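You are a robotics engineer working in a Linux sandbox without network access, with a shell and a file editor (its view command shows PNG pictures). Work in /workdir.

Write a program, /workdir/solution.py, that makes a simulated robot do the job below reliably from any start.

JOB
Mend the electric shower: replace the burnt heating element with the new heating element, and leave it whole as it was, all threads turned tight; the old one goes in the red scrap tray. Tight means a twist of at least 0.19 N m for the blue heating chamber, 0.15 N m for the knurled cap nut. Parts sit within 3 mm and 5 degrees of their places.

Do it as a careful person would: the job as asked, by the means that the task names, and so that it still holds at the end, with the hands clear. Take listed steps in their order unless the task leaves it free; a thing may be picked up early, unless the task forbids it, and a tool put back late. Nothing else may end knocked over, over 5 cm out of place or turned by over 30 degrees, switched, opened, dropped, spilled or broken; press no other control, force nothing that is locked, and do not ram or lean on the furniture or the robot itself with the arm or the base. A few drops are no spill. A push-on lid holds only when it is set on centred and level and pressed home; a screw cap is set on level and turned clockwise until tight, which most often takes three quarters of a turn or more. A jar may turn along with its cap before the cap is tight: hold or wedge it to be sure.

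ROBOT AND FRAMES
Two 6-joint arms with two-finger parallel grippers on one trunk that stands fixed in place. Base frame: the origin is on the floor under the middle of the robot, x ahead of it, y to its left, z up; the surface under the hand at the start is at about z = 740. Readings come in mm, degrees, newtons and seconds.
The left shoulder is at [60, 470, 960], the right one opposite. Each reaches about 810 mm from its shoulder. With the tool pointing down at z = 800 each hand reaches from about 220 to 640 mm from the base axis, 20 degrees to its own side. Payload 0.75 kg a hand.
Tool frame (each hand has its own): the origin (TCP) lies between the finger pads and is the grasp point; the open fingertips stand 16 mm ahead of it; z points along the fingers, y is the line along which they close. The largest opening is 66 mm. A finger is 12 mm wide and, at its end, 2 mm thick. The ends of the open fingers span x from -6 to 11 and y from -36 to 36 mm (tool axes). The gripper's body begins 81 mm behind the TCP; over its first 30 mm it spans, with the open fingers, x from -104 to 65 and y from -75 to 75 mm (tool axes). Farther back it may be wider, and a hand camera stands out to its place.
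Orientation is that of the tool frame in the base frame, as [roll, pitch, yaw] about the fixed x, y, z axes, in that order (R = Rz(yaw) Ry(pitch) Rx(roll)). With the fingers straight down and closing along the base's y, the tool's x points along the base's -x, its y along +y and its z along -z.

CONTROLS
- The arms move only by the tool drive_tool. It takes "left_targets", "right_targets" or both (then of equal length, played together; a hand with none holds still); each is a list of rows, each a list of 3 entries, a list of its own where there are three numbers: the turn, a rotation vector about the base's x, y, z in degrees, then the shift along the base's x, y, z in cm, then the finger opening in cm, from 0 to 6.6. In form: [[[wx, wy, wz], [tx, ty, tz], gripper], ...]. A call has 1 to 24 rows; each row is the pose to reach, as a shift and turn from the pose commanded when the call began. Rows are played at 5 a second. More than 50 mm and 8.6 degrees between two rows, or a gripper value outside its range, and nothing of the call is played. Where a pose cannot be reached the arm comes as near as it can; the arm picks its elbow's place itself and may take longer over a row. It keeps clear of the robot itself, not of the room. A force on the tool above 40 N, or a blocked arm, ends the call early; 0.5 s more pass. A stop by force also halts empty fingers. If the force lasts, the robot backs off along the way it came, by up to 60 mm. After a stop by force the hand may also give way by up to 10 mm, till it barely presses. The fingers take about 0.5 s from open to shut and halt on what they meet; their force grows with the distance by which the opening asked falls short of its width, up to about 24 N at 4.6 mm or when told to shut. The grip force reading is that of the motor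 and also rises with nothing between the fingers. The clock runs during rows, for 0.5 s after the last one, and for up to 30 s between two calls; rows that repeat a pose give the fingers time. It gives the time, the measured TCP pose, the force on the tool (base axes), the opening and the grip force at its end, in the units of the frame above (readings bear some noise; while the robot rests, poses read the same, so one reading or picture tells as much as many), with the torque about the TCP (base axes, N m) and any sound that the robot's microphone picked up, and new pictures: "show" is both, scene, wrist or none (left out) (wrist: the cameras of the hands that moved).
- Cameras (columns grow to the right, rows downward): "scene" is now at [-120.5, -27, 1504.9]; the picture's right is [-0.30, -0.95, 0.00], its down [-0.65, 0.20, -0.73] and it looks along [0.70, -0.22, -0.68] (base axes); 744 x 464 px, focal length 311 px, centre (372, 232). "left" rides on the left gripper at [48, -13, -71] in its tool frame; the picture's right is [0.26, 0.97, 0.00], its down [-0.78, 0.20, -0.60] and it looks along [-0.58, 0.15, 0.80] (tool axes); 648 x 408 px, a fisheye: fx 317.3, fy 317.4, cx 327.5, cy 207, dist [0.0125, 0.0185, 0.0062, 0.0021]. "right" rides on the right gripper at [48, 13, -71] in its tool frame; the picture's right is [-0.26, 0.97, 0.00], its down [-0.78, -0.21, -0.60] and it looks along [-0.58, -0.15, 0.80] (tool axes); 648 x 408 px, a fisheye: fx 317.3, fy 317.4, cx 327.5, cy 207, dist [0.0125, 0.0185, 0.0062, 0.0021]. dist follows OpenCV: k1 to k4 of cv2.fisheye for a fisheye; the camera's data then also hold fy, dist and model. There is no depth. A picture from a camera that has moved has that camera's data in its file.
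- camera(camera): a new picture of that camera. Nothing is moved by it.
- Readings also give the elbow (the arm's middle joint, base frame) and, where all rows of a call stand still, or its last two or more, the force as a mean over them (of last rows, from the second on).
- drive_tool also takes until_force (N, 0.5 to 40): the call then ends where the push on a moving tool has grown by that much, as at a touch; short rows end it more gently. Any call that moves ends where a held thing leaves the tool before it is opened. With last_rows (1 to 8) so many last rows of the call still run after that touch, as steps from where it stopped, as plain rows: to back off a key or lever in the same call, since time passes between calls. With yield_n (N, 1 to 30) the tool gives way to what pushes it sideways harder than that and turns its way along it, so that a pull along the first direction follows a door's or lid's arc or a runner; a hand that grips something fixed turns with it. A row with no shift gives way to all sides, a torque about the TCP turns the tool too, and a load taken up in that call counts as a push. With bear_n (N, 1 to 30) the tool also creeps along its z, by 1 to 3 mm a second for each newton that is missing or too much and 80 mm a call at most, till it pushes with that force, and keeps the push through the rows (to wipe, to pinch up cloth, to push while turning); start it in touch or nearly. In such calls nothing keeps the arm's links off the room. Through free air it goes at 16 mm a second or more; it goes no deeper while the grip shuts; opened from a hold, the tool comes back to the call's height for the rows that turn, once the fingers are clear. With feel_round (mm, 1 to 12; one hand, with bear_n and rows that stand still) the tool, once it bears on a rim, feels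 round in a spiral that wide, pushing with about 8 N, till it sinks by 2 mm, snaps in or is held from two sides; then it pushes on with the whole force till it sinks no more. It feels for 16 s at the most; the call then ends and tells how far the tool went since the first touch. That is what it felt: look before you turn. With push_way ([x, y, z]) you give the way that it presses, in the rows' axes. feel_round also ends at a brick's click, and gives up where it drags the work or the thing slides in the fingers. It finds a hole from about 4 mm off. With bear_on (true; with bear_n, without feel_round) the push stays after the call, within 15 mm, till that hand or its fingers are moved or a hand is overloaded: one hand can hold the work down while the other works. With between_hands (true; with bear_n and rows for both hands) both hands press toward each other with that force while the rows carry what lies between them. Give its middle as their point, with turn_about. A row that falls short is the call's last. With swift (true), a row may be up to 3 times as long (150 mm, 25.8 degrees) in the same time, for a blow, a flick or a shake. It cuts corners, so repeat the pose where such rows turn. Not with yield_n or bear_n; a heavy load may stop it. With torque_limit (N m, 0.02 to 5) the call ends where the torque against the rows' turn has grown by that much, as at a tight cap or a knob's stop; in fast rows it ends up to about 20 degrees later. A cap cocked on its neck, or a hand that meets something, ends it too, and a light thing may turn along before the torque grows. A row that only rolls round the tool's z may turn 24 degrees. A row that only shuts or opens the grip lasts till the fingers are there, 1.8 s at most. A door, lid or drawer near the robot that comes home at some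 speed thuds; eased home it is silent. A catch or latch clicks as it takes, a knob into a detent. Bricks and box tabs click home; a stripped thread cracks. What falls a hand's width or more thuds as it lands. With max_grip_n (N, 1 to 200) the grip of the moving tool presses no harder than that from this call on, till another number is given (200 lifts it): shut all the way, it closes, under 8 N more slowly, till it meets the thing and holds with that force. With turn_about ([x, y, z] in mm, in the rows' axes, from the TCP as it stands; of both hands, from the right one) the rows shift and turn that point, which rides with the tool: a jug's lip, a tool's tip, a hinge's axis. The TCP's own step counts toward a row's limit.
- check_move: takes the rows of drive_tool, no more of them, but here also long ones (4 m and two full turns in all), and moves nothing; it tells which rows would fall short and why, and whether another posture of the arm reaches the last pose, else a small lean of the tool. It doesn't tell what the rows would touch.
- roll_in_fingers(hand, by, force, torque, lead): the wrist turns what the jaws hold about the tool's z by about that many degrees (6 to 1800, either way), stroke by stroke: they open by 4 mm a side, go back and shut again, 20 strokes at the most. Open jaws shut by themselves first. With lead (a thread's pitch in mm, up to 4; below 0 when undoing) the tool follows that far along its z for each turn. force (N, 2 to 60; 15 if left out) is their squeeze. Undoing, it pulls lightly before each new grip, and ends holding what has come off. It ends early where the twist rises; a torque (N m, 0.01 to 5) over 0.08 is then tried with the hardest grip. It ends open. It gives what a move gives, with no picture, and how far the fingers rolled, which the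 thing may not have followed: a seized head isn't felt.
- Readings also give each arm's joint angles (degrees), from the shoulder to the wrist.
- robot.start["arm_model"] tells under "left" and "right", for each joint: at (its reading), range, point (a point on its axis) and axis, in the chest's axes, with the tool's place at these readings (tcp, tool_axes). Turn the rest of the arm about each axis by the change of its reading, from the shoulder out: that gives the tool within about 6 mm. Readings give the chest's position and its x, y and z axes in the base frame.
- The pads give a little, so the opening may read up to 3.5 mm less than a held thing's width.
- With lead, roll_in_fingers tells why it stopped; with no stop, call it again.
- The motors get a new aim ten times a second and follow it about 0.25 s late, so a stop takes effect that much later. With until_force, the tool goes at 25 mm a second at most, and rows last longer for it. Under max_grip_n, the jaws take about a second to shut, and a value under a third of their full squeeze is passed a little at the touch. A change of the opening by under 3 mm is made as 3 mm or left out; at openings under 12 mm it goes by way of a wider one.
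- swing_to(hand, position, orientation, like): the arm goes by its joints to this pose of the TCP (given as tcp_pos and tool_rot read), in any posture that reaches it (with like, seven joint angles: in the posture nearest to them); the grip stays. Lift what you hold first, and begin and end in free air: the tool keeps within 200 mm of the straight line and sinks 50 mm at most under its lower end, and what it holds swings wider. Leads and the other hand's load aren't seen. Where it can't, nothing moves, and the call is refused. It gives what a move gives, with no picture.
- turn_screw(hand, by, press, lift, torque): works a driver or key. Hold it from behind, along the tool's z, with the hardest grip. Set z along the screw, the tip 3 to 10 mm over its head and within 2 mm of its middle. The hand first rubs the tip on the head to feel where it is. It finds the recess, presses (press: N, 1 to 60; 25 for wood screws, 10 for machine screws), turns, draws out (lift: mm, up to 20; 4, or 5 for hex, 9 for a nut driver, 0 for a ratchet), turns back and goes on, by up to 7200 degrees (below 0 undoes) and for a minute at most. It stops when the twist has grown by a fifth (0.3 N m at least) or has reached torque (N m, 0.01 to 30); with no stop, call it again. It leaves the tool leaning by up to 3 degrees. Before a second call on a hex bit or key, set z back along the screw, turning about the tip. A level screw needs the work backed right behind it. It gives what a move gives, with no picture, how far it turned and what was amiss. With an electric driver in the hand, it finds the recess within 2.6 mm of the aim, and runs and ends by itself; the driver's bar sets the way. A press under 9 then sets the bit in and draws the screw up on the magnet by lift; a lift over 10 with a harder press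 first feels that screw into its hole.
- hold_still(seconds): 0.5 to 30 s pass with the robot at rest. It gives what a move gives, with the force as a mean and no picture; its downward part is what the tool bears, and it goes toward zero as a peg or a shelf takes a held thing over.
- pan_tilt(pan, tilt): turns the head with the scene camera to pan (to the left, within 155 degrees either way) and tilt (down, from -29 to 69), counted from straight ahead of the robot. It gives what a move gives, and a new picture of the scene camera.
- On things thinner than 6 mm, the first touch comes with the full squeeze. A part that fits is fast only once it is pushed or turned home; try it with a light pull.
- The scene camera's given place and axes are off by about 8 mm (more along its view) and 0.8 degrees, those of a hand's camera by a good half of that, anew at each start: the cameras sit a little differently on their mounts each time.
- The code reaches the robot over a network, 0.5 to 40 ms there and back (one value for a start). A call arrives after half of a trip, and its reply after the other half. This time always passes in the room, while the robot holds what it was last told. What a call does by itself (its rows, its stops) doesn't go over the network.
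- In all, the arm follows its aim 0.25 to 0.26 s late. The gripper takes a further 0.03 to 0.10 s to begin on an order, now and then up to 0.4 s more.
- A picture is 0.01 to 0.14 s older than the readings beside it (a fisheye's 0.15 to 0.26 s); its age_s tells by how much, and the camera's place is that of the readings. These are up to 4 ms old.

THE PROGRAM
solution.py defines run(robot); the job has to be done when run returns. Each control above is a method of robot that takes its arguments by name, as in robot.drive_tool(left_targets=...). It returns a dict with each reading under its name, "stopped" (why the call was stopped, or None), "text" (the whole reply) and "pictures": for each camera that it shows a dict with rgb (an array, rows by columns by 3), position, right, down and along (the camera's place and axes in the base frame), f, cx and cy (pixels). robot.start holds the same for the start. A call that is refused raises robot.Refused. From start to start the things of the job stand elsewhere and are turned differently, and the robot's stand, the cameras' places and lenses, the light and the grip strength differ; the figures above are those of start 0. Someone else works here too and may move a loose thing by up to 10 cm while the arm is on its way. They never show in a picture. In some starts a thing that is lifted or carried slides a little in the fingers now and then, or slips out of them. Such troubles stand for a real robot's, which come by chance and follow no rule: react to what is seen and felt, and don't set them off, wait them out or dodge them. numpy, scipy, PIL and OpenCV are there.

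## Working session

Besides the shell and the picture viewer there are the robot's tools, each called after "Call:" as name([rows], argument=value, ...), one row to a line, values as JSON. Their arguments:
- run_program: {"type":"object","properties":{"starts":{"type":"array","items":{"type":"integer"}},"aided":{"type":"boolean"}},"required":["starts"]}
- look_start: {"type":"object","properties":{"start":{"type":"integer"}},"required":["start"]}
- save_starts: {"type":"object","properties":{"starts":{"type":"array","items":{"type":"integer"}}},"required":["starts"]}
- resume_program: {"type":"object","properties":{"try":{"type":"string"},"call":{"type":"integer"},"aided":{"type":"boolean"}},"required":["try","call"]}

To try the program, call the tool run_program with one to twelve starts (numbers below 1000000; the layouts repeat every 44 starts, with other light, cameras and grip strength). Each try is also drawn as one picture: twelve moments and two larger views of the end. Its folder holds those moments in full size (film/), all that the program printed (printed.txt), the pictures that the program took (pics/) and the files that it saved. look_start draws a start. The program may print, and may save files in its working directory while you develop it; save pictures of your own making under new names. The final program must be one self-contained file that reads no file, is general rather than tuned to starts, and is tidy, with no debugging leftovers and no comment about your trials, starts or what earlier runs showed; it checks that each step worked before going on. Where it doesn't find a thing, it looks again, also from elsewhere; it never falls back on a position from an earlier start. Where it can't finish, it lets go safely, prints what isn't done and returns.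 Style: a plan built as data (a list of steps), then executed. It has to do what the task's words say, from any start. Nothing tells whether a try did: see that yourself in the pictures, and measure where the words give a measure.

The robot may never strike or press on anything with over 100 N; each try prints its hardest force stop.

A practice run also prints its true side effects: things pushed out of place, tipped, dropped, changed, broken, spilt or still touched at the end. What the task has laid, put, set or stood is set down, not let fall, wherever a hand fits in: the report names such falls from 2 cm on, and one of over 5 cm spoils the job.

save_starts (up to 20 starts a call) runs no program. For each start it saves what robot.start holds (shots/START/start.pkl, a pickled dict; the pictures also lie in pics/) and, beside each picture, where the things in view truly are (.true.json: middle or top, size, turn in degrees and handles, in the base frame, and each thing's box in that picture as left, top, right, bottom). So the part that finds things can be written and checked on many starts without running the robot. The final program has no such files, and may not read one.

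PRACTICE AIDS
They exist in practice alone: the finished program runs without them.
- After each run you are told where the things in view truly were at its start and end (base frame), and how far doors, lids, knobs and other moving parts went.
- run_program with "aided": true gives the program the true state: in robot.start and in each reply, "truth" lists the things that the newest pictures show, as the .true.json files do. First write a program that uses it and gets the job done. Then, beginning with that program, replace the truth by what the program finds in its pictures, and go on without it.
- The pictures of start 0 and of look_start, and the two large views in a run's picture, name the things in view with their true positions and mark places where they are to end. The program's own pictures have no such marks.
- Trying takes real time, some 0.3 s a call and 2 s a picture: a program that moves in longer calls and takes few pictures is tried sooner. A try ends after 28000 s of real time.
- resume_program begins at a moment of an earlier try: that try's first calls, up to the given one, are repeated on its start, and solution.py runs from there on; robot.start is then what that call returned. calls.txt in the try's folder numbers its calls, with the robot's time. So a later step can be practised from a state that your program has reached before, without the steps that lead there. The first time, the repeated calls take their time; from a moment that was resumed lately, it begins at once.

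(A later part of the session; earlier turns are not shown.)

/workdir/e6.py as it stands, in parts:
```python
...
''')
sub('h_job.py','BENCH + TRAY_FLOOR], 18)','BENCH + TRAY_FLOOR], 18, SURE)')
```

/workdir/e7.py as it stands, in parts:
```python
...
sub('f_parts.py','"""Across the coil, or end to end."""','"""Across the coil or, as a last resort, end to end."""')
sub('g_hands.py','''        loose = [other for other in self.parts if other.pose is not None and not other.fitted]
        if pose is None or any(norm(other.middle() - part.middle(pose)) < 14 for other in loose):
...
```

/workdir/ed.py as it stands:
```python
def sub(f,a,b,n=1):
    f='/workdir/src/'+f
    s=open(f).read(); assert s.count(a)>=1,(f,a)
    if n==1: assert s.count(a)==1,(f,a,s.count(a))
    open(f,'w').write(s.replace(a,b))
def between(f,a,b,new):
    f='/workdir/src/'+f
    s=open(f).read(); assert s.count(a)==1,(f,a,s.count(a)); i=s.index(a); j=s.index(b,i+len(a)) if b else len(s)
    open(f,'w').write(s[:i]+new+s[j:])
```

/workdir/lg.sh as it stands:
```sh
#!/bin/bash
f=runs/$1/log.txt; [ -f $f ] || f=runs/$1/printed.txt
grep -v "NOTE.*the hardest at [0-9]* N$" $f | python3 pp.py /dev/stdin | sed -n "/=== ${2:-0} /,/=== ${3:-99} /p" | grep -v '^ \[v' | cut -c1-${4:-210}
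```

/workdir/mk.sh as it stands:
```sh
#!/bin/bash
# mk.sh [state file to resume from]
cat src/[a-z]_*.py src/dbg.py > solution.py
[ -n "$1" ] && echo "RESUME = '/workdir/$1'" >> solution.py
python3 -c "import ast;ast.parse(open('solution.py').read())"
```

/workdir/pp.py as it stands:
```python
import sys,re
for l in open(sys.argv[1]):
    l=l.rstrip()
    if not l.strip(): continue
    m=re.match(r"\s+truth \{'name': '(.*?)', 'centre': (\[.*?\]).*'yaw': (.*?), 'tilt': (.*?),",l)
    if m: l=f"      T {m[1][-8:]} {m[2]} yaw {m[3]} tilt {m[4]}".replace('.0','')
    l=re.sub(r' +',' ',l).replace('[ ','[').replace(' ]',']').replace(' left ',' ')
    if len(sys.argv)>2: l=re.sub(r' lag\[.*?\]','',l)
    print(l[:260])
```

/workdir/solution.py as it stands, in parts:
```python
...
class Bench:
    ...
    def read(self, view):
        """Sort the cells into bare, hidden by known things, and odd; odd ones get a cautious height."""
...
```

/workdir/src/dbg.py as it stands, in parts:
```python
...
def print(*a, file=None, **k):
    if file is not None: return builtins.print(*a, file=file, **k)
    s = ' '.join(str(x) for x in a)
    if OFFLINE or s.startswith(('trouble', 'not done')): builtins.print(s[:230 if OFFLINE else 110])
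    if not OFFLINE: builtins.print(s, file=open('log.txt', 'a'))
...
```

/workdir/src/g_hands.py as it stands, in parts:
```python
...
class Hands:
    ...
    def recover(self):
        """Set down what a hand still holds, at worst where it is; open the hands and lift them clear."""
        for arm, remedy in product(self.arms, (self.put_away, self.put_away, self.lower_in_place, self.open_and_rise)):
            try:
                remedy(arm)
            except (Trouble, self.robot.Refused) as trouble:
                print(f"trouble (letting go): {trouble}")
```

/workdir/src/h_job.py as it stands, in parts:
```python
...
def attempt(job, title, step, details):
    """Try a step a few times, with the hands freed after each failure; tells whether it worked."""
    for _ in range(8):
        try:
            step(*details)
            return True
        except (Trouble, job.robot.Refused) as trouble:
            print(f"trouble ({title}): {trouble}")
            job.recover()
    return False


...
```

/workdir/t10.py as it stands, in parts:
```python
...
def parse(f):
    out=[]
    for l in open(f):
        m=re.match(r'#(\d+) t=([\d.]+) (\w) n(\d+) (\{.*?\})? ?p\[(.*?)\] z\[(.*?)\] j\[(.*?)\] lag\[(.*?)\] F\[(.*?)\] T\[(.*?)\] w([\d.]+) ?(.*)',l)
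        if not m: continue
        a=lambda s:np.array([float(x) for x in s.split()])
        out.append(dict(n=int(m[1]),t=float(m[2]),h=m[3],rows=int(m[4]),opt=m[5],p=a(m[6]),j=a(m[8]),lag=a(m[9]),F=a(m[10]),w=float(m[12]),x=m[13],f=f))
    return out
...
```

```bash
cd /workdir; ./lg.sh 031_start65 12 14 190 | head -50; echo; ./lg.sh 031_start62 12 14 190 | head -40
```

```text
=== 12 screw on the cap nut: call 382 t=None cpu=41
 sight cap nut [(0.85, 1.0)] p[502.6 227.9 739.85] z[0. 0. 1.] yaw-120.0
 gripped [-0.36 -0.23 1.73] t=632.8 p[502.24 227.68 761.08] tilt[0.07 0.13] F[2. -0.9 0.6] T[0.02 0.09 -0.02] w34.4
 sight cap nut [(0.84, 1.0)] p[473.27 94.61 874.81] z[-0. 0. 1.] yaw-120.8
 hold changed by [-0.24 0.12 0.38 -0.45 -0.43 -0.]
 over [475.13 93.75 878.85] t=644.9 p[475.17 93.52 890.54] tilt[0.05 0.3] F[-1.4 1.3 0.7] T[0.02 0.03 0.02] w34.4
 on 887.9 t=647.2 p[475.34 93.53 887.18] tilt[0.22 -0.34] F[-2.2 1.7 11.1] T[0.08 0.16 0.03] w34.4
 stroke to -159.4 t=651.5 p[475.28 93.55 885.03] tilt[0.48 0.4] F[-0.2 -0.6 8.5] T[0.09 0.11 0.] w33.9
trouble INJECT cap nut [-0. 0. 124.]
 pulled 7.2 t=656.7 p[476.14 93.24 892.27] tilt[0.56 0.08] F[2.4 -2.5 -1.5] T[-0.03 0.02 0.02] w34.4
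trouble (screw on the cap nut): the cap nut did not catch its thread
 NOTE 657.8 stopped in row 4 (left hand): the held thing the tool; the commanded pose is now the measured one
trouble (letting go): the cap nut slipped from the fingers
tray 0.8 [472. -78.] 35.0
patches [(array([276., 36.]), 3.58, array([-0.23, -0.32, -0.43])), (array([278., -82.]), 3.65, array([-0.25, -0.34, -0.46])), (array([278., 64.]), 3.69, array([-0.3 , -0.4 , -0.52]))]
tray 0.8 [472. -76.] 35.0
patches [(array([278., 36.]), 3.53, array([-0.21, -0.3 , -0.4])), (array([278., -82.]), 3.61, array([-0.25, -0.35, -0.47])), (array([276., 62.]), 3.68, array([-0.28, -0.37, -0.48]))]
 sight cap nut [(0.78, 1.0), (0.78, 1.0), (0.46, 1.0), (0.46, 1.0)] p[474.89 94.16 866.34] z[-0. -0. 1.] yaw0.0
 sight cap nut [(0.55, 0.99), (0.54, 0.93), (0.54, 0.92), (0.48, 0.8), (0.47, 0.93)] p[473.2 92.64 863.32] z[0.02 0.11 0.99] yaw-0.0
 stroke to -159.1 t=716.2 p[474.45 93.86 886.86] tilt[-0.08 0.4] F[1.9 -1.3 7.8] T[-0.12 0.04 0.03] w34.9
 pulled 4.4 t=717.5 p[472.08 94.88 891.24] tilt[-0.71 0.89] F[4.9 -5. -13.] T[0.06 0.02 0.05] w34.4
 stroke to -159.8 t=737.9 p[475.32 93.78 881.46] tilt[0.03 0.06] F[4.1 -4.2 2.9] T[0.25 0. 0.02] w34.9
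 stroke to -159.9 t=753.4 p[475.61 93.79 882.47] tilt[-0.07 0.11] F[-1. 0.7 -0.6] T[0.12 -0.12 0.04] w34.3
 stroke to -159.9 t=769.5 p[475.61 93.62 881.37] tilt[0.13 0.18] F[2.1 -2.3 0.2] T[0.23 -0.03 0.05] w34.7
 stroke to -159.9 t=784.7 p[475.71 93.58 879.47] tilt[0.03 0.06] F[3.5 -3.3 4.2] T[0.19 0.06 0.03] w34.7
 stroke to -89.9 t=800.1 p[474.72 93.54 878.67] tilt[-0.06 0.27] F[-0.5 1.2 0.4] T[-0.08 -0.07 -0.24] w34.2 stopped in row 9 (left hand): the torque grew by the amount
 tighten -89.9 t=800.8 p[474.73 93.55 878.67] tilt[-0.02 0.31] F[-3.2 2. 0.6] T[-0.15 -0.04 0.07] w34.2
 tighten -91.7 t=801.6 p[474.73 93.63 878.65] tilt[-0.19 0.23] F[-1.3 0.1 0.3] T[-0.02 -0.09 0.29] w34.2
 turns -4.995750136508351
 sight cap nut [(0.7, 1.0)] p[474.9 93.28 857.45] z[0. -0. 1.] yaw-0.0
 seated? [0.04 -0.56 -0.55 0.12 0.1 -0.]
done: screw on the cap nut
=== 13 take the hands clear: call 484 t=None cpu=46
done: take the hands clear
{'drive_tool': [435, 1329.9100000000003], 'pan_tilt': [1, 2.91], 'camera': [51, 92.60000000000001]}

=== 12 screw on the cap nut: call 483 t=None cpu=191
 sight cap nut [(0.96, 1.0)] p[481.02 287.16 740.02] z[-0. -0. 1.] yaw-40.0
 gripped [0.08 0.05 0.89] t=937.3 p[481.11 287.21 760.41] tilt[0.23 -0.16] F[1. -0.4 0.7] T[0.04 0.02 -0.01] w34.6
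 sight cap nut [(0.89, 1.0)] p[478.31 151.81 876.9] z[-0. 0.01 1.] yaw34.3
 hold changed by [-0.08 0.39 -0.41 -0.46 -0.34 0.]
 over [479.12 151.46 878.8] t=948.4 p[478.54 151.55 890.42] tilt[0.64 0.12] F[2.2 -1.4 -1.4] T[-0.02 -0.03 0.02] w34.3
 on 887.8 t=950.8 p[480.11 149.14 887.58] tilt[0.49 -0.73] F[-0.9 0.4 11.9] T[0.09 0.1 0.01] w34.3
 stroke to -159.4 t=955.4 p[479.42 151.49 886.51] tilt[0.39 0.03] F[-2.3 1. 5.9] T[-0.1 0.03 0.03] w34.2
trouble INJECT cap nut [-1. 1. 130.]
 pulled 16.4 t=960.9 p[482.1 150.89 902.92] tilt[0.95 -0.35] F[1.7 -1.1 -0.5] T[0.02 -0.02 0.01] w0.0
trouble (screw on the cap nut): the cap nut slipped from the fingers
tray 0.78 [558. -126.] 5.0
patches [(array([288., 172.]), 3.73, array([-0.33, -0.47, -0.61])), (array([280., -90.]), 4.04, array([-0.3 , -0.41, -0.54])), (array([284., -70.]), 4.09, array([-0.45, -0.55, -0.69]))]
tray 0.78 [558. -126.] 5.0
patches [(array([278., 172.]), 4.01, array([-0.35, -0.47, -0.63])), (array([282., -68.]), 4.14, array([-0.46, -0.55, -0.7])), (array([276., -90.]), 4.2, array([-0.31, -0.42, -0.56]))]
 sight cap nut [(0.85, 1.0), (0.85, 1.0), (0.48, 1.0), (0.48, 1.0)] p[479.06 151.88 866.28] z[0. 0. 1.] yaw0.0
 sight cap nut [(0.64, 0.94), (0.64, 0.94), (0.62, 1.0), (0.62, 0.94), (0.62, 0.94)] p[471.06 153.83 858.22] z[0.34 -0.09 0.94] yaw-20.0
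 stroke to -159.8 t=1009.4 p[479.27 151.57 883.67] tilt[-0.32 0.5] F[-2.6 1.5 3.6] T[0.01 -0.11 0.02] w34.7
 pulled 0.6 t=1010.8 p[478.52 151.97 884.32] tilt[-0.58 0.7] F[4.7 -3.7 -21.2] T[-0.2 -0.09 0.04] w34.6
 stroke to -159.6 t=1026.5 p[479.64 151.44 882.97] tilt[-0.12 0.31] F[1.3 0.1 0.3] T[0.01 -0.1 0.01] w34.6
 stroke to -159.9 t=1041.6 p[480.24 151.35 881.18] tilt[-0.01 0.37] F[1.3 0.6 3.1] T[0.12 -0.14 0.01] w34.0
 stroke to -159.8 t=1056.5 p[479.71 151.43 880.02] tilt[-0.23 0.52] F[0.1 0.3 -0.1] T[0.03 -0.03 -0.01] w34.8
 stroke to -159.5 t=1072.4 p[479.16 151.36 878.71] tilt[-0.14 0.35] F[2.2 -2. 3.8] T[0.02 0.11 0.06] w34.0
 stroke to -156.7 t=1087.7 p[479.57 151.23 876.23] tilt[0.06 0.55] F[0. 1.5 1.] T[-0.1 0.05 -0.18] w34.0 stopped in row 16 (left hand): the torque grew by the amount
 tighten -156.7 t=1088.4 p[479.56 151.2 876.23] tilt[0.02 0.48] F[-1.1 -0.3 0.7] T[-0.04 -0.02 0.2] w33.8
 tighten -158.5 t=1089.2 p[479.62 151.22 876.22] tilt[0.02 0.48] F[0.6 0.1 0.1] T[0.08 -0.1 0.26] w33.8
 stroke to 157.3 t=1098.6 p[479. 151.96 879.08] tilt[-0.09 -0.26] F[1.8 -1.7 1.5] T[0.03 0.16 -0.17] w34.7 stopped in row 2 (left hand): the torque grew by the amount
 tighten 157.4 t=1099.3 p[479. 151.96 879.08] tilt[-0.09 -0.26] F[1.2 -1.1 1.1] T[0.04 0.05 0.09] w34.7
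 tighten 155.5 t=1100.0 p[479. 152.03 879.08] tilt[-0.1 -0.25] F[0.8 -0.7 0.] T[0. -0.04 0.27] w34.7
 tighten 152.9 t=1100.7 p[479. 152.05 879.08] tilt[-0.11 -0.26] F[0.2 0.8 0.2] T[-0.03 -0.02 0.23] w34.6
 tighten 150.2 t=1101.5 p[479.01 152.04 879.08] tilt[-0.1 -0.26] F[0.7 -0.2 0.2] T[-0.01 0. 0.25] w34.4
 tighten 148.3 t=1102.2 p[479.02 152.05 879.08] tilt[-0.12 -0.28] F[0.6 -1.1 1.8] T[-0.02 0.04 0.29] w34.4
 turns -5.211971147772616
 sight cap nut [(0.89, 1.0)] p[478.72 152.52 856.65] z[0. 0.01 1.] yaw-0.0
 seated? [-0.31 0.81 -1.35 -0.58 0.06 -0.]
done: screw on the cap nut
=== 13 take the hands clear: call 575 t=None cpu=196
done: take the hands clear
{'drive_tool': [492, 1720.4899999999989], 'pan_tilt': [1, 3.36], 'camera': [83, 146.35999999999996]}
```

View /workdir/runs/031_start65/film.png

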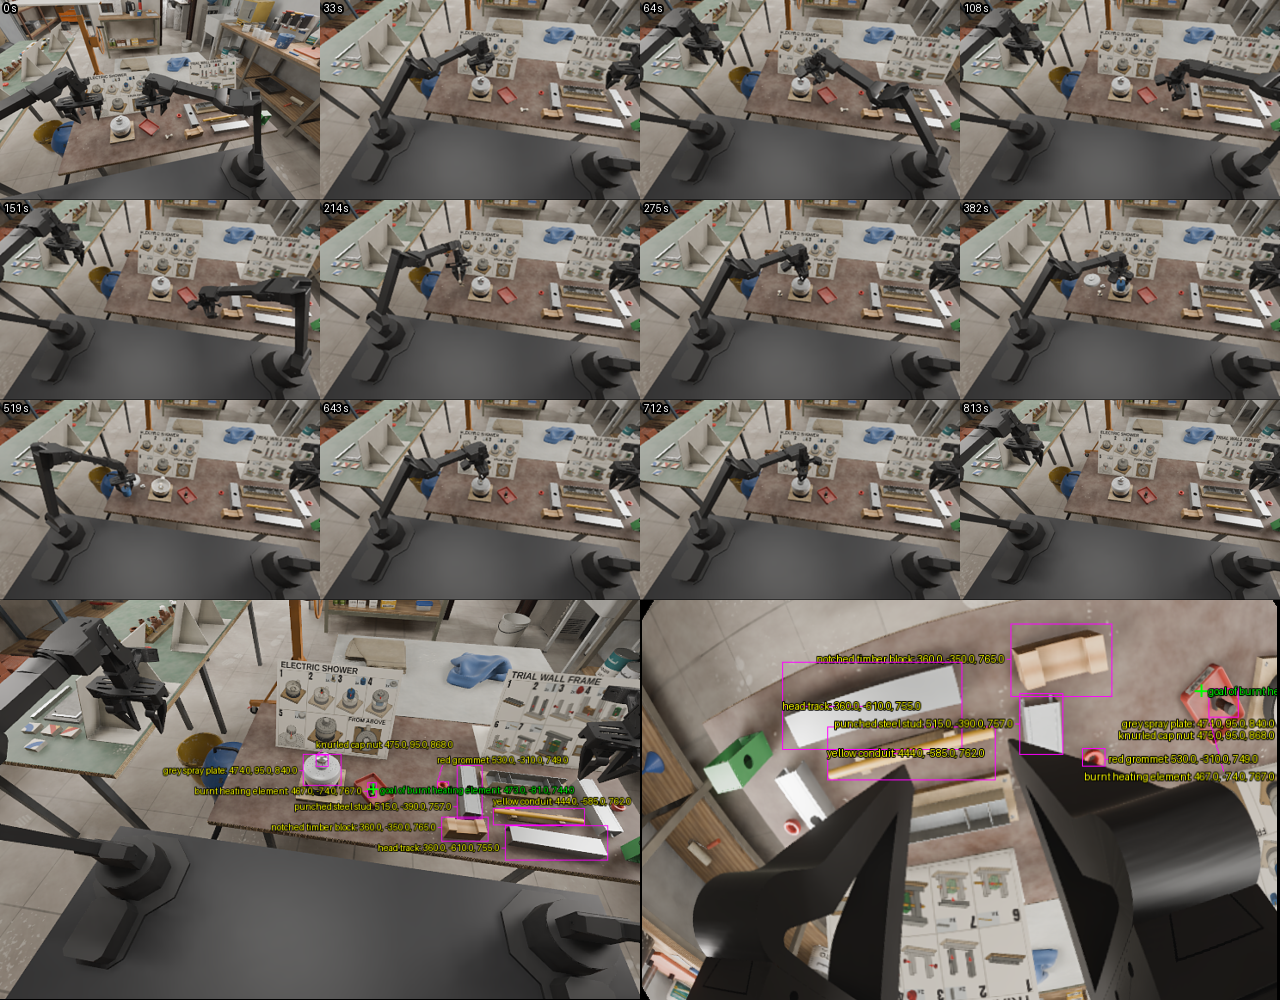

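```bash
cd /workdir && ./mk.sh && grep -c INJ solution.py; cp -r src old/src_032; df -h /workdir | tail -1; du -sh runs
```

```text
0
/dev/vda        252G   13G   70G  15% /
11G	runs
```

Call:
run_program(starts=[68,69,70,71,72,73,74,75,76,77,79,80])

```text
start 68: the program ran to its end; ended at 613 s after 420 calls; force stops 0; side effects: none; picture: runs/032_start68/film.png
truly, at the start (base frame, mm): grey spray plate middle [475.0, 95.0, 840.0], turned -90.0 degrees; new heating element middle [370.0, -4.0, 749.0], turned 95.0 degrees; knurled cap nut middle [475.0, 95.0, 868.0], turned -90.0 degrees; scrap top [479.0, -101.0, 744.0], turned 117.0 degrees; red scrap tray middle [479.0, -101.0, 752.0], turned 117.0 degrees; notched timber block middle [360.0, -350.0, 765.0], turned -86.0 degrees
truly, at the end (base frame, mm): grey spray plate middle [476.0, 95.0, 840.0], turned -90.0 degrees; knurled cap nut middle [475.0, 95.0, 868.0], turned -111.0 degrees; burnt heating element middle [479.0, -104.0, 767.0], turned -160.0 degrees; scrap top [479.0, -101.0, 744.0], turned 117.0 degrees; notched timber block middle [360.0, -350.0, 765.0], turned -86.0 degrees; head track middle [360.0, -610.0, 755.0], turned -92.0 degrees; yellow conduit middle [444.0, -585.0, 762.0], turned -90.0 degrees; punched steel stud middle [515.0, -390.0, 757.0], turned -3.0 degrees; red grommet middle [530.0, -310.0, 749.0], turned -90.0 degrees

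start 69: the program ran to its end; ended at 659 s after 424 calls; force stops 0; side effects: none; picture: runs/032_start69/film.png
truly, at the start (base frame, mm): grey spray plate middle [425.0, 145.0, 840.0], turned -90.0 degrees; new heating element middle [436.0, 13.0, 749.0], turned 174.0 degrees; knurled cap nut middle [425.0, 145.0, 868.0], turned -90.0 degrees; scrap top [369.0, -137.0, 744.0], turned -61.0 degrees; red scrap tray middle [369.0, -137.0, 752.0], turned -61.0 degrees; notched timber block middle [310.0, -300.0, 765.0], turned -86.0 degrees; red grommet middle [480.0, -260.0, 749.0], turned -90.0 degrees; leaflet middle [617.0, 165.0, 873.0], turned -95.0 degrees
truly, at the end (base frame, mm): grey spray plate middle [426.0, 144.0, 840.0], turned -92.0 degrees; knurled cap nut middle [425.0, 145.0, 868.0], turned -72.0 degrees; burnt heating element middle [365.0, -126.0, 767.0], turned -160.0 degrees; scrap top [369.0, -137.0, 744.0], turned -61.0 degrees; head track middle [310.0, -560.0, 755.0], turned -92.0 degrees; yellow conduit middle [394.0, -535.0, 762.0], turned -90.0 degrees; notched timber block middle [310.0, -300.0, 765.0], turned -86.0 degrees; punched steel stud middle [465.0, -340.0, 757.0], turned -3.0 degrees; red grommet middle [480.0, -260.0, 749.0], turned -90.0 degrees

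start 70: the program ran to its end; ended at 677 s after 430 calls; force stops 0; side effects: none; picture: runs/032_start70/film.png
truly, at the start (base frame, mm): grey spray plate middle [425.0, 45.0, 840.0], turned -90.0 degrees; new heating element middle [291.0, -74.0, 749.0], turned -52.0 degrees; knurled cap nut middle [425.0, 45.0, 868.0], turned -90.0 degrees; scrap top [433.0, -125.0, 744.0], turned 5.0 degrees; red scrap tray middle [433.0, -125.0, 752.0], turned 5.0 degrees; notched timber block middle [310.0, -400.0, 765.0], turned -86.0 degrees; red grommet middle [480.0, -360.0, 749.0], turned -90.0 degrees; leaflet middle [644.0, 131.0, 873.0], turned -103.0 degrees; punched steel stud middle [465.0, -440.0, 757.0], turned -3.0 degrees
truly, at the end (base frame, mm): grey spray plate middle [426.0, 46.0, 840.0], turned -92.0 degrees; knurled cap nut middle [425.0, 45.0, 868.0], turned -158.0 degrees; burnt heating element middle [419.0, -95.0, 767.0], turned -140.0 degrees; scrap top [433.0, -125.0, 744.0], turned 5.0 degrees; notched timber block middle [310.0, -400.0, 765.0], turned -86.0 degrees; punched steel stud middle [465.0, -440.0, 757.0], turned -3.0 degrees; yellow conduit middle [394.0, -635.0, 762.0], turned -90.0 degrees; head track middle [310.0, -660.0, 755.0], turned -92.0 degrees; red grommet middle [480.0, -360.0, 749.0], turned -90.0 degrees

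start 71: the program ran to its end; ended at 781 s after 511 calls; force stops 0; side effects: none; picture: runs/032_start71/film.png
truly, at the start (base frame, mm): grey spray plate middle [425.0, 45.0, 840.0], turned -90.0 degrees; new heating element middle [300.0, 85.0, 749.0], turned -164.0 degrees; knurled cap nut middle [425.0, 45.0, 868.0], turned -90.0 degrees; scrap top [365.0, -137.0, 744.0], turned -148.0 degrees; red scrap tray middle [365.0, -137.0, 752.0], turned -148.0 degrees; notched timber block middle [310.0, -400.0, 765.0], turned -86.0 degrees; red grommet middle [480.0, -360.0, 749.0], turned -90.0 degrees; leaflet middle [649.0, -34.0, 873.0], turned -90.0 degrees; punched steel stud middle [465.0, -440.0, 757.0], turned -3.0 degrees
truly, at the end (base frame, mm): grey spray plate middle [424.0, 46.0, 840.0], turned -90.0 degrees; knurled cap nut middle [425.0, 45.0, 868.0], turned -118.0 degrees; burnt heating element middle [365.0, -141.0, 767.0], turned -159.0 degrees; scrap top [365.0, -137.0, 744.0], turned -148.0 degrees; notched timber block middle [310.0, -400.0, 765.0], turned -86.0 degrees; punched steel stud middle [465.0, -440.0, 757.0], turned -3.0 degrees; yellow conduit middle [394.0, -635.0, 762.0], turned -90.0 degrees; head track middle [310.0, -660.0, 755.0], turned -92.0 degrees; red grommet middle [480.0, -360.0, 749.0], turned -90.0 degrees
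trouble (stand the new element ready): the new element needs another grip
trouble (plug in the new element): the new element does not snap in

start 72: the program ran to its end; ended at 719 s after 470 calls; force stops 0; side effects: none; picture: runs/032_start72/film.png
truly, at the start (base frame, mm): grey spray plate middle [525.0, 145.0, 840.0], turned -90.0 degrees; new heating element middle [370.0, -97.0, 749.0], turned 77.0 degrees; knurled cap nut middle [525.0, 145.0, 868.0], turned -90.0 degrees; scrap top [484.0, -56.0, 744.0], turned 136.0 degrees; red scrap tray middle [484.0, -56.0, 752.0], turned 136.0 degrees; notched timber block middle [410.0, -300.0, 765.0], turned -86.0 degrees; red grommet middle [580.0, -260.0, 749.0], turned -90.0 degrees; punched steel stud middle [565.0, -340.0, 757.0], turned -3.0 degrees; leaflet middle [703.0, 182.0, 873.0], turned -90.0 degrees
truly, at the end (base frame, mm): grey spray plate middle [526.0, 144.0, 840.0], turned -91.0 degrees; knurled cap nut middle [525.0, 145.0, 868.0], turned 64.0 degrees; burnt heating element middle [481.0, -56.0, 767.0], turned -159.0 degrees; scrap top [484.0, -56.0, 744.0], turned 136.0 degrees; head track middle [410.0, -560.0, 755.0], turned -92.0 degrees; yellow conduit middle [494.0, -535.0, 762.0], turned -90.0 degrees; notched timber block middle [410.0, -300.0, 765.0], turned -86.0 degrees; punched steel stud middle [565.0, -340.0, 757.0], turned -3.0 degrees
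trouble (stand the new element ready): the new element is not where it was

start 73: the program ran to its end; ended at 714 s after 457 calls; force stops 0; side effects: none; picture: runs/032_start73/film.png
truly, at the start (base frame, mm): grey spray plate middle [525.0, 195.0, 840.0], turned -90.0 degrees; new heating element middle [390.0, 141.0, 749.0], turned 158.0 degrees; knurled cap nut middle [525.0, 195.0, 868.0], turned -90.0 degrees; scrap top [533.0, 14.0, 744.0], turned 105.0 degrees; notched timber block middle [410.0, -250.0, 765.0], turned -86.0 degrees; red scrap tray middle [533.0, 14.0, 752.0], turned 105.0 degrees; red grommet middle [580.0, -210.0, 749.0], turned -90.0 degrees; punched steel stud middle [565.0, -290.0, 757.0], turned -3.0 degrees
truly, at the end (base frame, mm): grey spray plate middle [526.0, 194.0, 840.0], turned -90.0 degrees; knurled cap nut middle [525.0, 195.0, 868.0], turned -112.0 degrees; burnt heating element middle [538.0, 13.0, 767.0], turned -180.0 degrees; scrap top [533.0, 14.0, 744.0], turned 105.0 degrees; head track middle [410.0, -510.0, 755.0], turned -92.0 degrees; yellow conduit middle [494.0, -485.0, 762.0], turned -90.0 degrees; notched timber block middle [410.0, -250.0, 765.0], turned -86.0 degrees; punched steel stud middle [565.0, -290.0, 757.0], turned -3.0 degrees
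trouble (stand the new element ready): the new element is not where it was
trouble (set on the spray plate): the spray plate slipped from the fingers

start 74: the program ran to its end; ended at 621 s after 414 calls; force stops 0; side effects: none; picture: runs/032_start74/film.png
truly, at the start (base frame, mm): grey spray plate middle [425.0, 45.0, 840.0], turned -90.0 degrees; new heating element middle [335.0, -60.0, 749.0], turned 91.0 degrees; knurled cap nut middle [425.0, 45.0, 868.0], turned -90.0 degrees; scrap top [417.0, -160.0, 744.0], turned -91.0 degrees; red scrap tray middle [417.0, -160.0, 752.0], turned -91.0 degrees; red grommet middle [480.0, -360.0, 749.0], turned -90.0 degrees; notched timber block middle [310.0, -400.0, 765.0], turned -86.0 degrees; leaflet middle [647.0, -78.0, 873.0], turned -85.0 degrees; punched steel stud middle [465.0, -440.0, 757.0], turned -3.0 degrees
truly, at the end (base frame, mm): grey spray plate middle [425.0, 44.0, 840.0], turned -90.0 degrees; knurled cap nut middle [425.0, 45.0, 868.0], turned -21.0 degrees; burnt heating element middle [403.0, -149.0, 767.0], turned -159.0 degrees; scrap top [417.0, -160.0, 744.0], turned -91.0 degrees; notched timber block middle [310.0, -400.0, 765.0], turned -86.0 degrees; punched steel stud middle [465.0, -440.0, 757.0], turned -3.0 degrees; yellow conduit middle [394.0, -635.0, 762.0], turned -90.0 degrees; head track middle [310.0, -660.0, 755.0], turned -92.0 degrees; red grommet middle [480.0, -360.0, 749.0], turned -90.0 degrees

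start 75: the program ran to its end; ended at 695 s after 446 calls; force stops 0; side effects: none; picture: runs/032_start75/film.png
truly, at the start (base frame, mm): grey spray plate middle [525.0, 145.0, 840.0], turned -90.0 degrees; new heating element middle [383.0, 59.0, 749.0], turned -2.0 degrees; knurled cap nut middle [525.0, 145.0, 868.0], turned -90.0 degrees; scrap top [507.0, -42.0, 744.0], turned 31.0 degrees; red scrap tray middle [507.0, -42.0, 752.0], turned 31.0 degrees; notched timber block middle [410.0, -300.0, 765.0], turned -86.0 degrees; red grommet middle [580.0, -260.0, 749.0], turned -90.0 degrees; punched steel stud middle [565.0, -340.0, 757.0], turned -3.0 degrees
truly, at the end (base frame, mm): grey spray plate middle [526.0, 144.0, 840.0], turned -90.0 degrees; knurled cap nut middle [525.0, 145.0, 868.0], turned -85.0 degrees; burnt heating element middle [504.0, -42.0, 767.0], turned -159.0 degrees; scrap top [507.0, -42.0, 744.0], turned 31.0 degrees; head track middle [410.0, -560.0, 755.0], turned -92.0 degrees; yellow conduit middle [494.0, -535.0, 762.0], turned -90.0 degrees; notched timber block middle [410.0, -300.0, 765.0], turned -86.0 degrees; punched steel stud middle [565.0, -340.0, 757.0], turned -3.0 degrees

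start 76: the program ran to its end; ended at 631 s after 403 calls; force stops 0; side effects: none; picture: runs/032_start76/film.png
truly, at the start (base frame, mm): grey spray plate middle [425.0, 45.0, 840.0], turned -90.0 degrees; new heating element middle [298.0, -69.0, 749.0], turned -152.0 degrees; knurled cap nut middle [425.0, 45.0, 868.0], turned -90.0 degrees; scrap top [372.0, -193.0, 744.0], turned -146.0 degrees; red scrap tray middle [372.0, -193.0, 752.0], turned -146.0 degrees; red grommet middle [480.0, -360.0, 749.0], turned -90.0 degrees; notched timber block middle [310.0, -400.0, 765.0], turned -86.0 degrees; leaflet middle [616.0, -45.0, 873.0], turned -96.0 degrees; punched steel stud middle [465.0, -440.0, 757.0], turned -3.0 degrees
truly, at the end (base frame, mm): grey spray plate middle [425.0, 44.0, 840.0], turned -91.0 degrees; knurled cap nut middle [425.0, 45.0, 868.0], turned -31.0 degrees; burnt heating element middle [358.0, -173.0, 767.0], turned -140.0 degrees; scrap top [372.0, -193.0, 744.0], turned -146.0 degrees; notched timber block middle [310.0, -400.0, 765.0], turned -86.0 degrees; punched steel stud middle [465.0, -440.0, 757.0], turned -3.0 degrees; yellow conduit middle [394.0, -635.0, 762.0], turned -90.0 degrees; head track middle [310.0, -660.0, 755.0], turned -92.0 degrees; red grommet middle [480.0, -360.0, 749.0], turned -90.0 degrees; red scrap tray middle [372.0, -193.0, 752.0], turned -146.0 degrees
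trouble (take off the spray plate): the spray plate slipped from the fingers

start 77: the program ran to its end; ended at 643 s after 408 calls; force stops 0; side effects: none; picture: runs/032_start77/film.png
truly, at the start (base frame, mm): grey spray plate middle [425.0, 95.0, 840.0], turned -90.0 degrees; new heating element middle [385.0, -11.0, 749.0], turned 48.0 degrees; knurled cap nut middle [425.0, 95.0, 868.0], turned -90.0 degrees; scrap top [404.0, -146.0, 744.0], turned 34.0 degrees; red scrap tray middle [404.0, -146.0, 752.0], turned 34.0 degrees; notched timber block middle [310.0, -350.0, 765.0], turned -86.0 degrees; leaflet middle [615.0, -37.0, 873.0], turned -91.0 degrees; red grommet middle [480.0, -310.0, 749.0], turned -90.0 degrees
truly, at the end (base frame, mm): grey spray plate middle [424.0, 95.0, 840.0], turned -88.0 degrees; knurled cap nut middle [425.0, 95.0, 868.0], turned -66.0 degrees; burnt heating element middle [389.0, -126.0, 767.0], turned -160.0 degrees; scrap top [404.0, -146.0, 744.0], turned 34.0 degrees; notched timber block middle [310.0, -350.0, 765.0], turned -86.0 degrees; yellow conduit middle [394.0, -585.0, 762.0], turned -90.0 degrees; head track middle [310.0, -610.0, 755.0], turned -92.0 degrees; punched steel stud middle [465.0, -390.0, 757.0], turned -3.0 degrees; red grommet middle [480.0, -310.0, 749.0], turned -90.0 degrees

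start 79: the program ran to its end; ended at 703 s after 437 calls; force stops 0; side effects: none; picture: runs/032_start79/film.png
truly, at the start (base frame, mm): grey spray plate middle [525.0, 145.0, 840.0], turned -90.0 degrees; new heating element middle [403.0, 85.0, 749.0], turned -84.0 degrees; knurled cap nut middle [525.0, 145.0, 868.0], turned -90.0 degrees; scrap top [515.0, -38.0, 744.0], turned 23.0 degrees; notched timber block middle [410.0, -300.0, 765.0], turned -86.0 degrees; red scrap tray middle [515.0, -38.0, 752.0], turned 23.0 degrees
truly, at the end (base frame, mm): grey spray plate middle [525.0, 146.0, 840.0], turned -90.0 degrees; knurled cap nut middle [525.0, 145.0, 868.0], turned -71.0 degrees; burnt heating element middle [516.0, -39.0, 767.0], turned -160.0 degrees; scrap top [515.0, -38.0, 744.0], turned 23.0 degrees; head track middle [410.0, -560.0, 755.0], turned -92.0 degrees; yellow conduit middle [494.0, -535.0, 762.0], turned -90.0 degrees; notched timber block middle [410.0, -300.0, 765.0], turned -86.0 degrees; punched steel stud middle [565.0, -340.0, 757.0], turned -3.0 degrees
trouble (screw on the heating chamber): the heating chamber is not where it was

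start 80: the program ran to its end; ended at 709 s after 441 calls; force stops 0; side effects: none; picture: runs/032_start80/film.png
truly, at the start (base frame, mm): grey spray plate middle [525.0, 145.0, 840.0], turned -90.0 degrees; new heating element middle [392.0, 99.0, 749.0], turned -44.0 degrees; knurled cap nut middle [525.0, 145.0, 868.0], turned -90.0 degrees; scrap top [469.0, -20.0, 744.0], turned 100.0 degrees; red scrap tray middle [469.0, -20.0, 752.0], turned 100.0 degrees; notched timber block middle [410.0, -300.0, 765.0], turned -86.0 degrees
truly, at the end (base frame, mm): grey spray plate middle [526.0, 145.0, 840.0], turned -90.0 degrees; knurled cap nut middle [525.0, 145.0, 868.0], turned -128.0 degrees; burnt heating element middle [467.0, -17.0, 767.0], turned -140.0 degrees; scrap top [470.0, -21.0, 744.0], turned 100.0 degrees; head track middle [410.0, -560.0, 755.0], turned -92.0 degrees; yellow conduit middle [494.0, -535.0, 762.0], turned -90.0 degrees; notched timber block middle [410.0, -300.0, 765.0], turned -86.0 degrees; punched steel stud middle [565.0, -340.0, 757.0], turned -3.0 degrees
```

```bash
cd /workdir; for d in runs/032_*; do echo "$d $(grep -c 'done:' $d/log.txt) | $(grep -E 'seated\?' $d/log.txt | sed -E 's/ +/ /g; s/seated\?+ //' | awk '{gsub(/[][]/,""); printf "%s ", $3}') | $(grep -B1 'turns left' $d/log.txt | sed -E 's/.*T\[[^]]* (-?[0-9.]+) *\].*/\1/; s/.*turns left (.{5}).*/(\1)/' | tr '\n' ' ')"; done; ./lg.sh 032_start71 9 10 190 | head -40
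```

```text
runs/032_start68 14 | 0.49 0.44 0.18 -1.18  | 0.34 (0.009) -- 0.31 (-0.06) 
runs/032_start69 14 | 0.37 -0.12 0.1 -0.49  | 0.33 (0.018) -- 0.33 (-0.07) 
runs/032_start70 14 | 0.46 0.01 0.01 -1.  | 0.34 (0.018) -- 0.34 (-0.04) 
runs/032_start71 14 | 1.18 -1.37 0.08 0.34  | 0.34 (-0.28) -- 0.34 (-0.02) 
runs/032_start72 14 | 0.52 0.35 0.02 -0.77  | 0.36 (0.013) -- 0.35 (-0.04) 
runs/032_start73 14 | 0.61 0.3 0.12 0.49  | 0.35 (0.024) -- 0.35 (-0.03) 
runs/032_start74 14 | 0.76 0.21 0.12 -0.81  | 0.35 (0.022) -- 0.35 (-0.06) 
runs/032_start75 14 | 0.43 0.4 0.18 -0.85  | 0.33 (0.014) -- 0.33 (-0.03) 
runs/032_start76 14 | 0.25 0.04 0.15 -0.49  | 0.37 (0.014) -- 0.39 (-0.02) 
runs/032_start77 14 | 0.3 -0.24 0.14 -1.24  | 0.34 (0.018) -- 0.35 (-0.04) 
runs/032_start79 14 | -0.61 0.57 0.16 -1.07  | 0.35 (0.024) -- 0.29 (-0.07) 
runs/032_start80 14 | -0.3 0.18 -0.16 -0.73  | 0.36 (0.004) -- 0.31 (-0.07) 
=== 9 plug in the new element: call 288 t=None cpu=34
 sight new element [(0.74, 1.0), (0.74, 1.0), (0.73, 1.0)] p[383.35 178.89 741.25] z[-0. 0. 1.] yaw-80.4
 gripped [-1.73 1.41 -1.45] t=480.1 p[383.51 180.67 782.8] tilt[-0.86 0.19] F[-0.6 0.5 0.6] T[0.02 0. 0.] w16.4
 sight new element [(0.61, 1.0)] p[424.74 43.97 832.97] z[0.01 -0.01 1.] yaw-89.5
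 hold changed by [0.04 1.08 0.57 1.26 0.4 -0.5]
 over [424.56 44.56 828.97] t=492.9 p[424.69 44.03 840.74] tilt[-0.58 -1.01] F[-3.4 3.1 -0.4] T[0.01 0. 0.] w16.4
 on 829.0 t=494.2 p[425.32 44.06 838.75] tilt[-0.32 -1.22] F[-0.3 -0.7 12.7] T[0.27 0.15 -0.03] w16.4
 sight new element [(0.65, 1.0)] p[425. 43.51 797.69] z[0. 0.02 1.] yaw-89.4
 hold changed by [-0.22 -0.45 -0.06 -0.69 0.17 -0.24]
 NOTE 500.9 the tool went since the first touch: [-2.9, 2.4, -7.7] | stopped in row 3 (left hand): it sank and bears again, or is held from two sides; the commanded pose is now the measured 
 felt t=500.9 p[422.28 46.5 831.21] tilt[1. -2.23] F[-2.1 2.2 3.2] T[-0.01 0.01 0.] w16.4 stopped in row 3 (left hand): it sank and bears again, or is
 pressed False t=508.8 p[420.34 47.6 829.96] tilt[1.23 -2.62] F[7.1 -10.1 29.7] T[-0.13 -0.15 0.05] w16.4
trouble (plug in the new element): the new element does not snap in
 sight new element [(0.48, 1.0)] p[287.28 48.71 768.41] z[0.01 -0.02 1.] yaw-0.8
 sight new element [(0.8, 0.99), (0.74, 0.99), (0.69, 0.99), (0.65, 0.93), (0.59, 0.98)] p[287.23 52.76 769.57] z[0.02 -0.14 0.99] yaw-0.6
 hold changed by [-0.27 4.65 0.72 7.76 0.9 -0.67]
 set down [287.86 49.14 780.56] True t=521.7 p[287.23 49.75 780.02] tilt[1.17 -8.22] F[-0.8 1.2 7.8] T[0.24 0.03 0.01] w16.4
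 sight new element [(0.81, 1.0), (0.8, 1.0), (0.77, 1.0)] p[286.56 48.51 740.14] z[0. 0. 1.] yaw0.0
 gripped [-0.46 1.58 0.78] t=545.0 p[286.14 48.14 783.93] tilt[0.07 0.27] F[-0.8 0.4 0.6] T[-0.04 0. -0.02] w16.4
 sight new element [(0.68, 1.0)] p[426.5 45.64 827.53] z[-0.01 0. 1.] yaw90.7
 hold changed by [0.64 -0.12 -0.2 -0.31 -0.44 -0.05]
 over [424.45 44.6 831.99] t=557.4 p[424.57 44.41 842.49] tilt[-1. 0.35] F[-1.6 0.6 -0.1] T[-0.07 -0.01 0.04] w16.4
 on 832.0 t=560.7 p[425.18 44.94 833.42] tilt[-0.55 0.31] F[0. 0.6 7.] T[0.05 0.08 -0.01] w16.4
 NOTE 562.1 heard: snap
 pressed True t=563.6 p[425. 45.63 832.31] tilt[-0.19 0.2] F[1.1 -1.3 23.4] T[-0.04 0.03 -0.02] w16.4
 sight new element [(0.68, 1.0)] p[424.51 45.11 789.18] z[-0.01 -0. 1.] yaw90.7
 seated? [0.17 0.4 1.18 0.11 -0.31 -0.01]
done: plug in the new element
=== 10 screw on the heating chamber: call 369 t=None cpu=35
```

```bash
cd /workdir && ./lg.sh 032_start71 10 11 190 | head -30; grep -h "turns left" runs/0[23]*/log.txt | awk '{printf "%.2f\n",$3}' | sort -n | uniq -c | tr '\n' ';'; grep -h "heard" runs/0*/log.txt runs/0*/trace.txt | sed -E 's/.*heard: ([a-z ,]*).*/\1/' | sort | uniq -c
```

```text
=== 10 screw on the heating chamber: call 369 t=None cpu=35
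 sight heating chamber [(0.81, 1.0)] p[299.94 191.56 740.99] z[0. -0.01 1.] yaw-80.0
 gripped [-0.29 0.28 0.31] t=579.0 p[299.66 191.51 789.3] tilt[0.12 0.41] F[0.1 -1.2 0.4] T[-0.04 -0.05 -0.01] w54.0
 sight heating chamber [(0.64, 1.0)] p[424.95 45.87 841.15] z[-0. 0.01 1.] yaw-64.8
 hold changed by [0.01 0.69 -0.15 -0.22 -0.41 -0.01]
 over [424.2 44.67 836.46] t=593.4 p[424.8 44.25 850.8] tilt[0.28 0.05] F[2. -3.9 -1.2] T[0.01 0.04 0.] w54.0
 on 842.5 t=594.7 p[425.71 41.89 846.48] tilt[0.41 -0.72] F[-0.4 -0.3 4.7] T[0.18 0.06 0.] w54.0
 sight heating chamber [(0.66, 1.0)] p[426.04 42.16 796.84] z[-0.02 0.02 1.] yaw-64.8
 hold changed by [-0.21 0.9 -1.06 0.09 -0.45 0.02]
 stroke to -159.0 t=599.7 p[425.67 44.82 840.66] tilt[0.57 0.31] F[1.5 -1.9 9.2] T[0.3 0. 0.04] w53.5
 pulled 1.0 t=601.0 p[424.47 44.87 841.64] tilt[0.3 0.46] F[4.9 -6.2 -28.5] T[-0.45 -0.08 -0.03] w53.3
 stroke to -159.5 t=613.1 p[424.15 45.25 838.39] tilt[0.6 0.69] F[2.2 -1.8 3.3] T[0.26 0.07 0.05] w53.8
 stroke to -20.1 t=625.4 p[424.46 46.4 837.14] tilt[-0.84 0.62] F[-0.9 0.8 1.2] T[-0.31 0.44 -0.28] w54.8 stopped in row 21 (left hand): the torque grew by the amount
 tighten -20.0 t=626.1 p[424.44 46.47 837.13] tilt[-0.91 0.57] F[1.3 -1.4 0.8] T[0.12 -0.16 0.08] w54.8
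 tighten -21.2 t=626.9 p[424.56 46.46 837.15] tilt[-0.91 0.55] F[0.8 -1.1 0.2] T[0.36 -0.41 0.28] w54.8
 tighten -23.3 t=627.6 p[424.54 46.47 837.14] tilt[-0.92 0.54] F[-1. -0.4 -0.3] T[0.33 -0.59 0.32] w54.8
 tighten -25.6 t=628.3 p[424.64 46.57 837.14] tilt[-0.91 0.55] F[0.2 -1.8 -0.7] T[0.29 -0.56 0.34] w54.8
 turns -0.2880599457463757
 sight heating chamber [(0.71, 1.0)] p[424.96 44.11 786.63] z[0.01 -0. 1.] yaw-0.0
 seated? [0.61 -0.61 -1.37 0.06 0.34 -0.]
done: screw on the heating chamber
=== 11 set on the spray plate: call 415 t=None cpu=36
      1 -5.21;      1 -5.00;      1 -0.34;      1 -0.32;      1 -0.29;      1 -0.26;      1 -0.25;      1 -0.13;      1 -0.09;      1 -0.08;      4 -0.07;      5 -0.06;     11 -0.05;     16 -0.04;      7 -0.02;      2 -0.00;      3 0.00;     20 0.01;     16 0.02;      4 0.03;      1 0.08;    143 pop
    119 snap
     24 thud
     11 thud 
      2 thud, thud
      2 thud, thud 
```

```bash
cd /workdir && python3 - <<'E'
from ed import *
sub('h_job.py','''    """Try a step a few times, with the hands freed after each failure; tells whether it worked."""
    for _ in range(8):
        try:
            step(*details)
            return True
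        except (Trouble, job.robot.Refused) as trouble:
            print(f"trouble ({title}): {trouble}")
''','''    """Try a step a few times, with the hands freed after any kind of failure; tells whether it worked."""
    for _ in range(8):
        try:
            step(*details)
            return True
        except Exception as trouble:
            print(f"trouble ({title}): {trouble}")
            unexpected(trouble, job.robot)  # DEBUG
''')
sub('g_hands.py','''            except (Trouble, self.robot.Refused) as trouble:
                print(f"trouble (letting go): {trouble}")
''','''            except Exception as trouble:
                print(f"trouble (letting go): {trouble}")
                unexpected(trouble, self.robot)  # DEBUG
''')
open('src/dbg.py','a').write('''
def unexpected(e, robot):
    if not isinstance(e, Trouble):
        import traceback
        print('trouble UNEXPECTED', repr(e)); print(traceback.format_exc())
''')
s=open('src/a_geom.py').read()
open('src/a_geom.py','w').write('''"""Mend the electric shower: swap its burnt heating element for the new one and put it together again.

The head camera finds the shower and maps the bench. The holes of the spray plate calibrate the arms and
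their cameras, and each part is placed by fitting its outline to the pictures from a hand. `run` holds the plan.
"""

'''+s)
E
cat > final.py <<'E'
import glob,re,ast,builtins
text=''.join(open(f).read() for f in sorted(glob.glob('src/[a-z]_*.py')))
text='\n'.join(l.rstrip() for l in text.split('\n') if not l.endswith('# DEBUG'))
text=re.sub(r'\n{4,}','\n\n\n',text).rstrip()+'\n'
open('solution.py','w').write(text)
tree=ast.parse(text)
defined=set(); used={}
for n in ast.walk(tree):
    if isinstance(n,(ast.FunctionDef,ast.ClassDef)): defined.add(n.name)
    elif isinstance(n,ast.alias): defined.add(n.asname or n.name)
    elif isinstance(n,ast.Name):
        if isinstance(n.ctx,ast.Store): defined.add(n.id)
        else: used[n.id]=1
    elif isinstance(n,ast.Attribute):
        if isinstance(n.ctx,ast.Store): defined.add(n.attr)
        else: used[n.attr]=1
    elif isinstance(n,ast.arg): defined.add(n.arg)
    elif isinstance(n,ast.ExceptHandler) and n.name: defined.add(n.name)
print('unused',sorted(defined-set(used)))
names={n.id for n in ast.walk(tree) if isinstance(n,ast.Name) and isinstance(n.ctx,ast.Load)}
print('undefined',sorted(names-defined-set(dir(builtins))))
for f in ast.walk(tree):
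    if isinstance(f,ast.FunctionDef):
        st={n.id for n in ast.walk(f) if isinstance(n,ast.Name) and isinstance(n.ctx,ast.Store)}|{a.arg for a in f.args.args}
        ld={n.id for n in ast.walk(f) if isinstance(n,ast.Name) and isinstance(n.ctx,ast.Load)}
        if st-ld-{'_','self'}: print('  local unused in',f.name,st-ld-{'_','self'})
L=text.split('\n'); print(len(L),'lines; over 120:',sum(len(l)>120 for l in L),'longest',max(map(len,L)))
E
python3 final.py; ./mk.sh
```

```text
unused ['_', 'run', 'six_of']
undefined []
  local unused in edges {'pose'}
  local unused in plausible {'pose', 'view'}
  local unused in sight {'least', 'play'}
  local unused in sight_at_rest {'tilt', 'least'}
1942 lines; over 120: 15 longest 129
```

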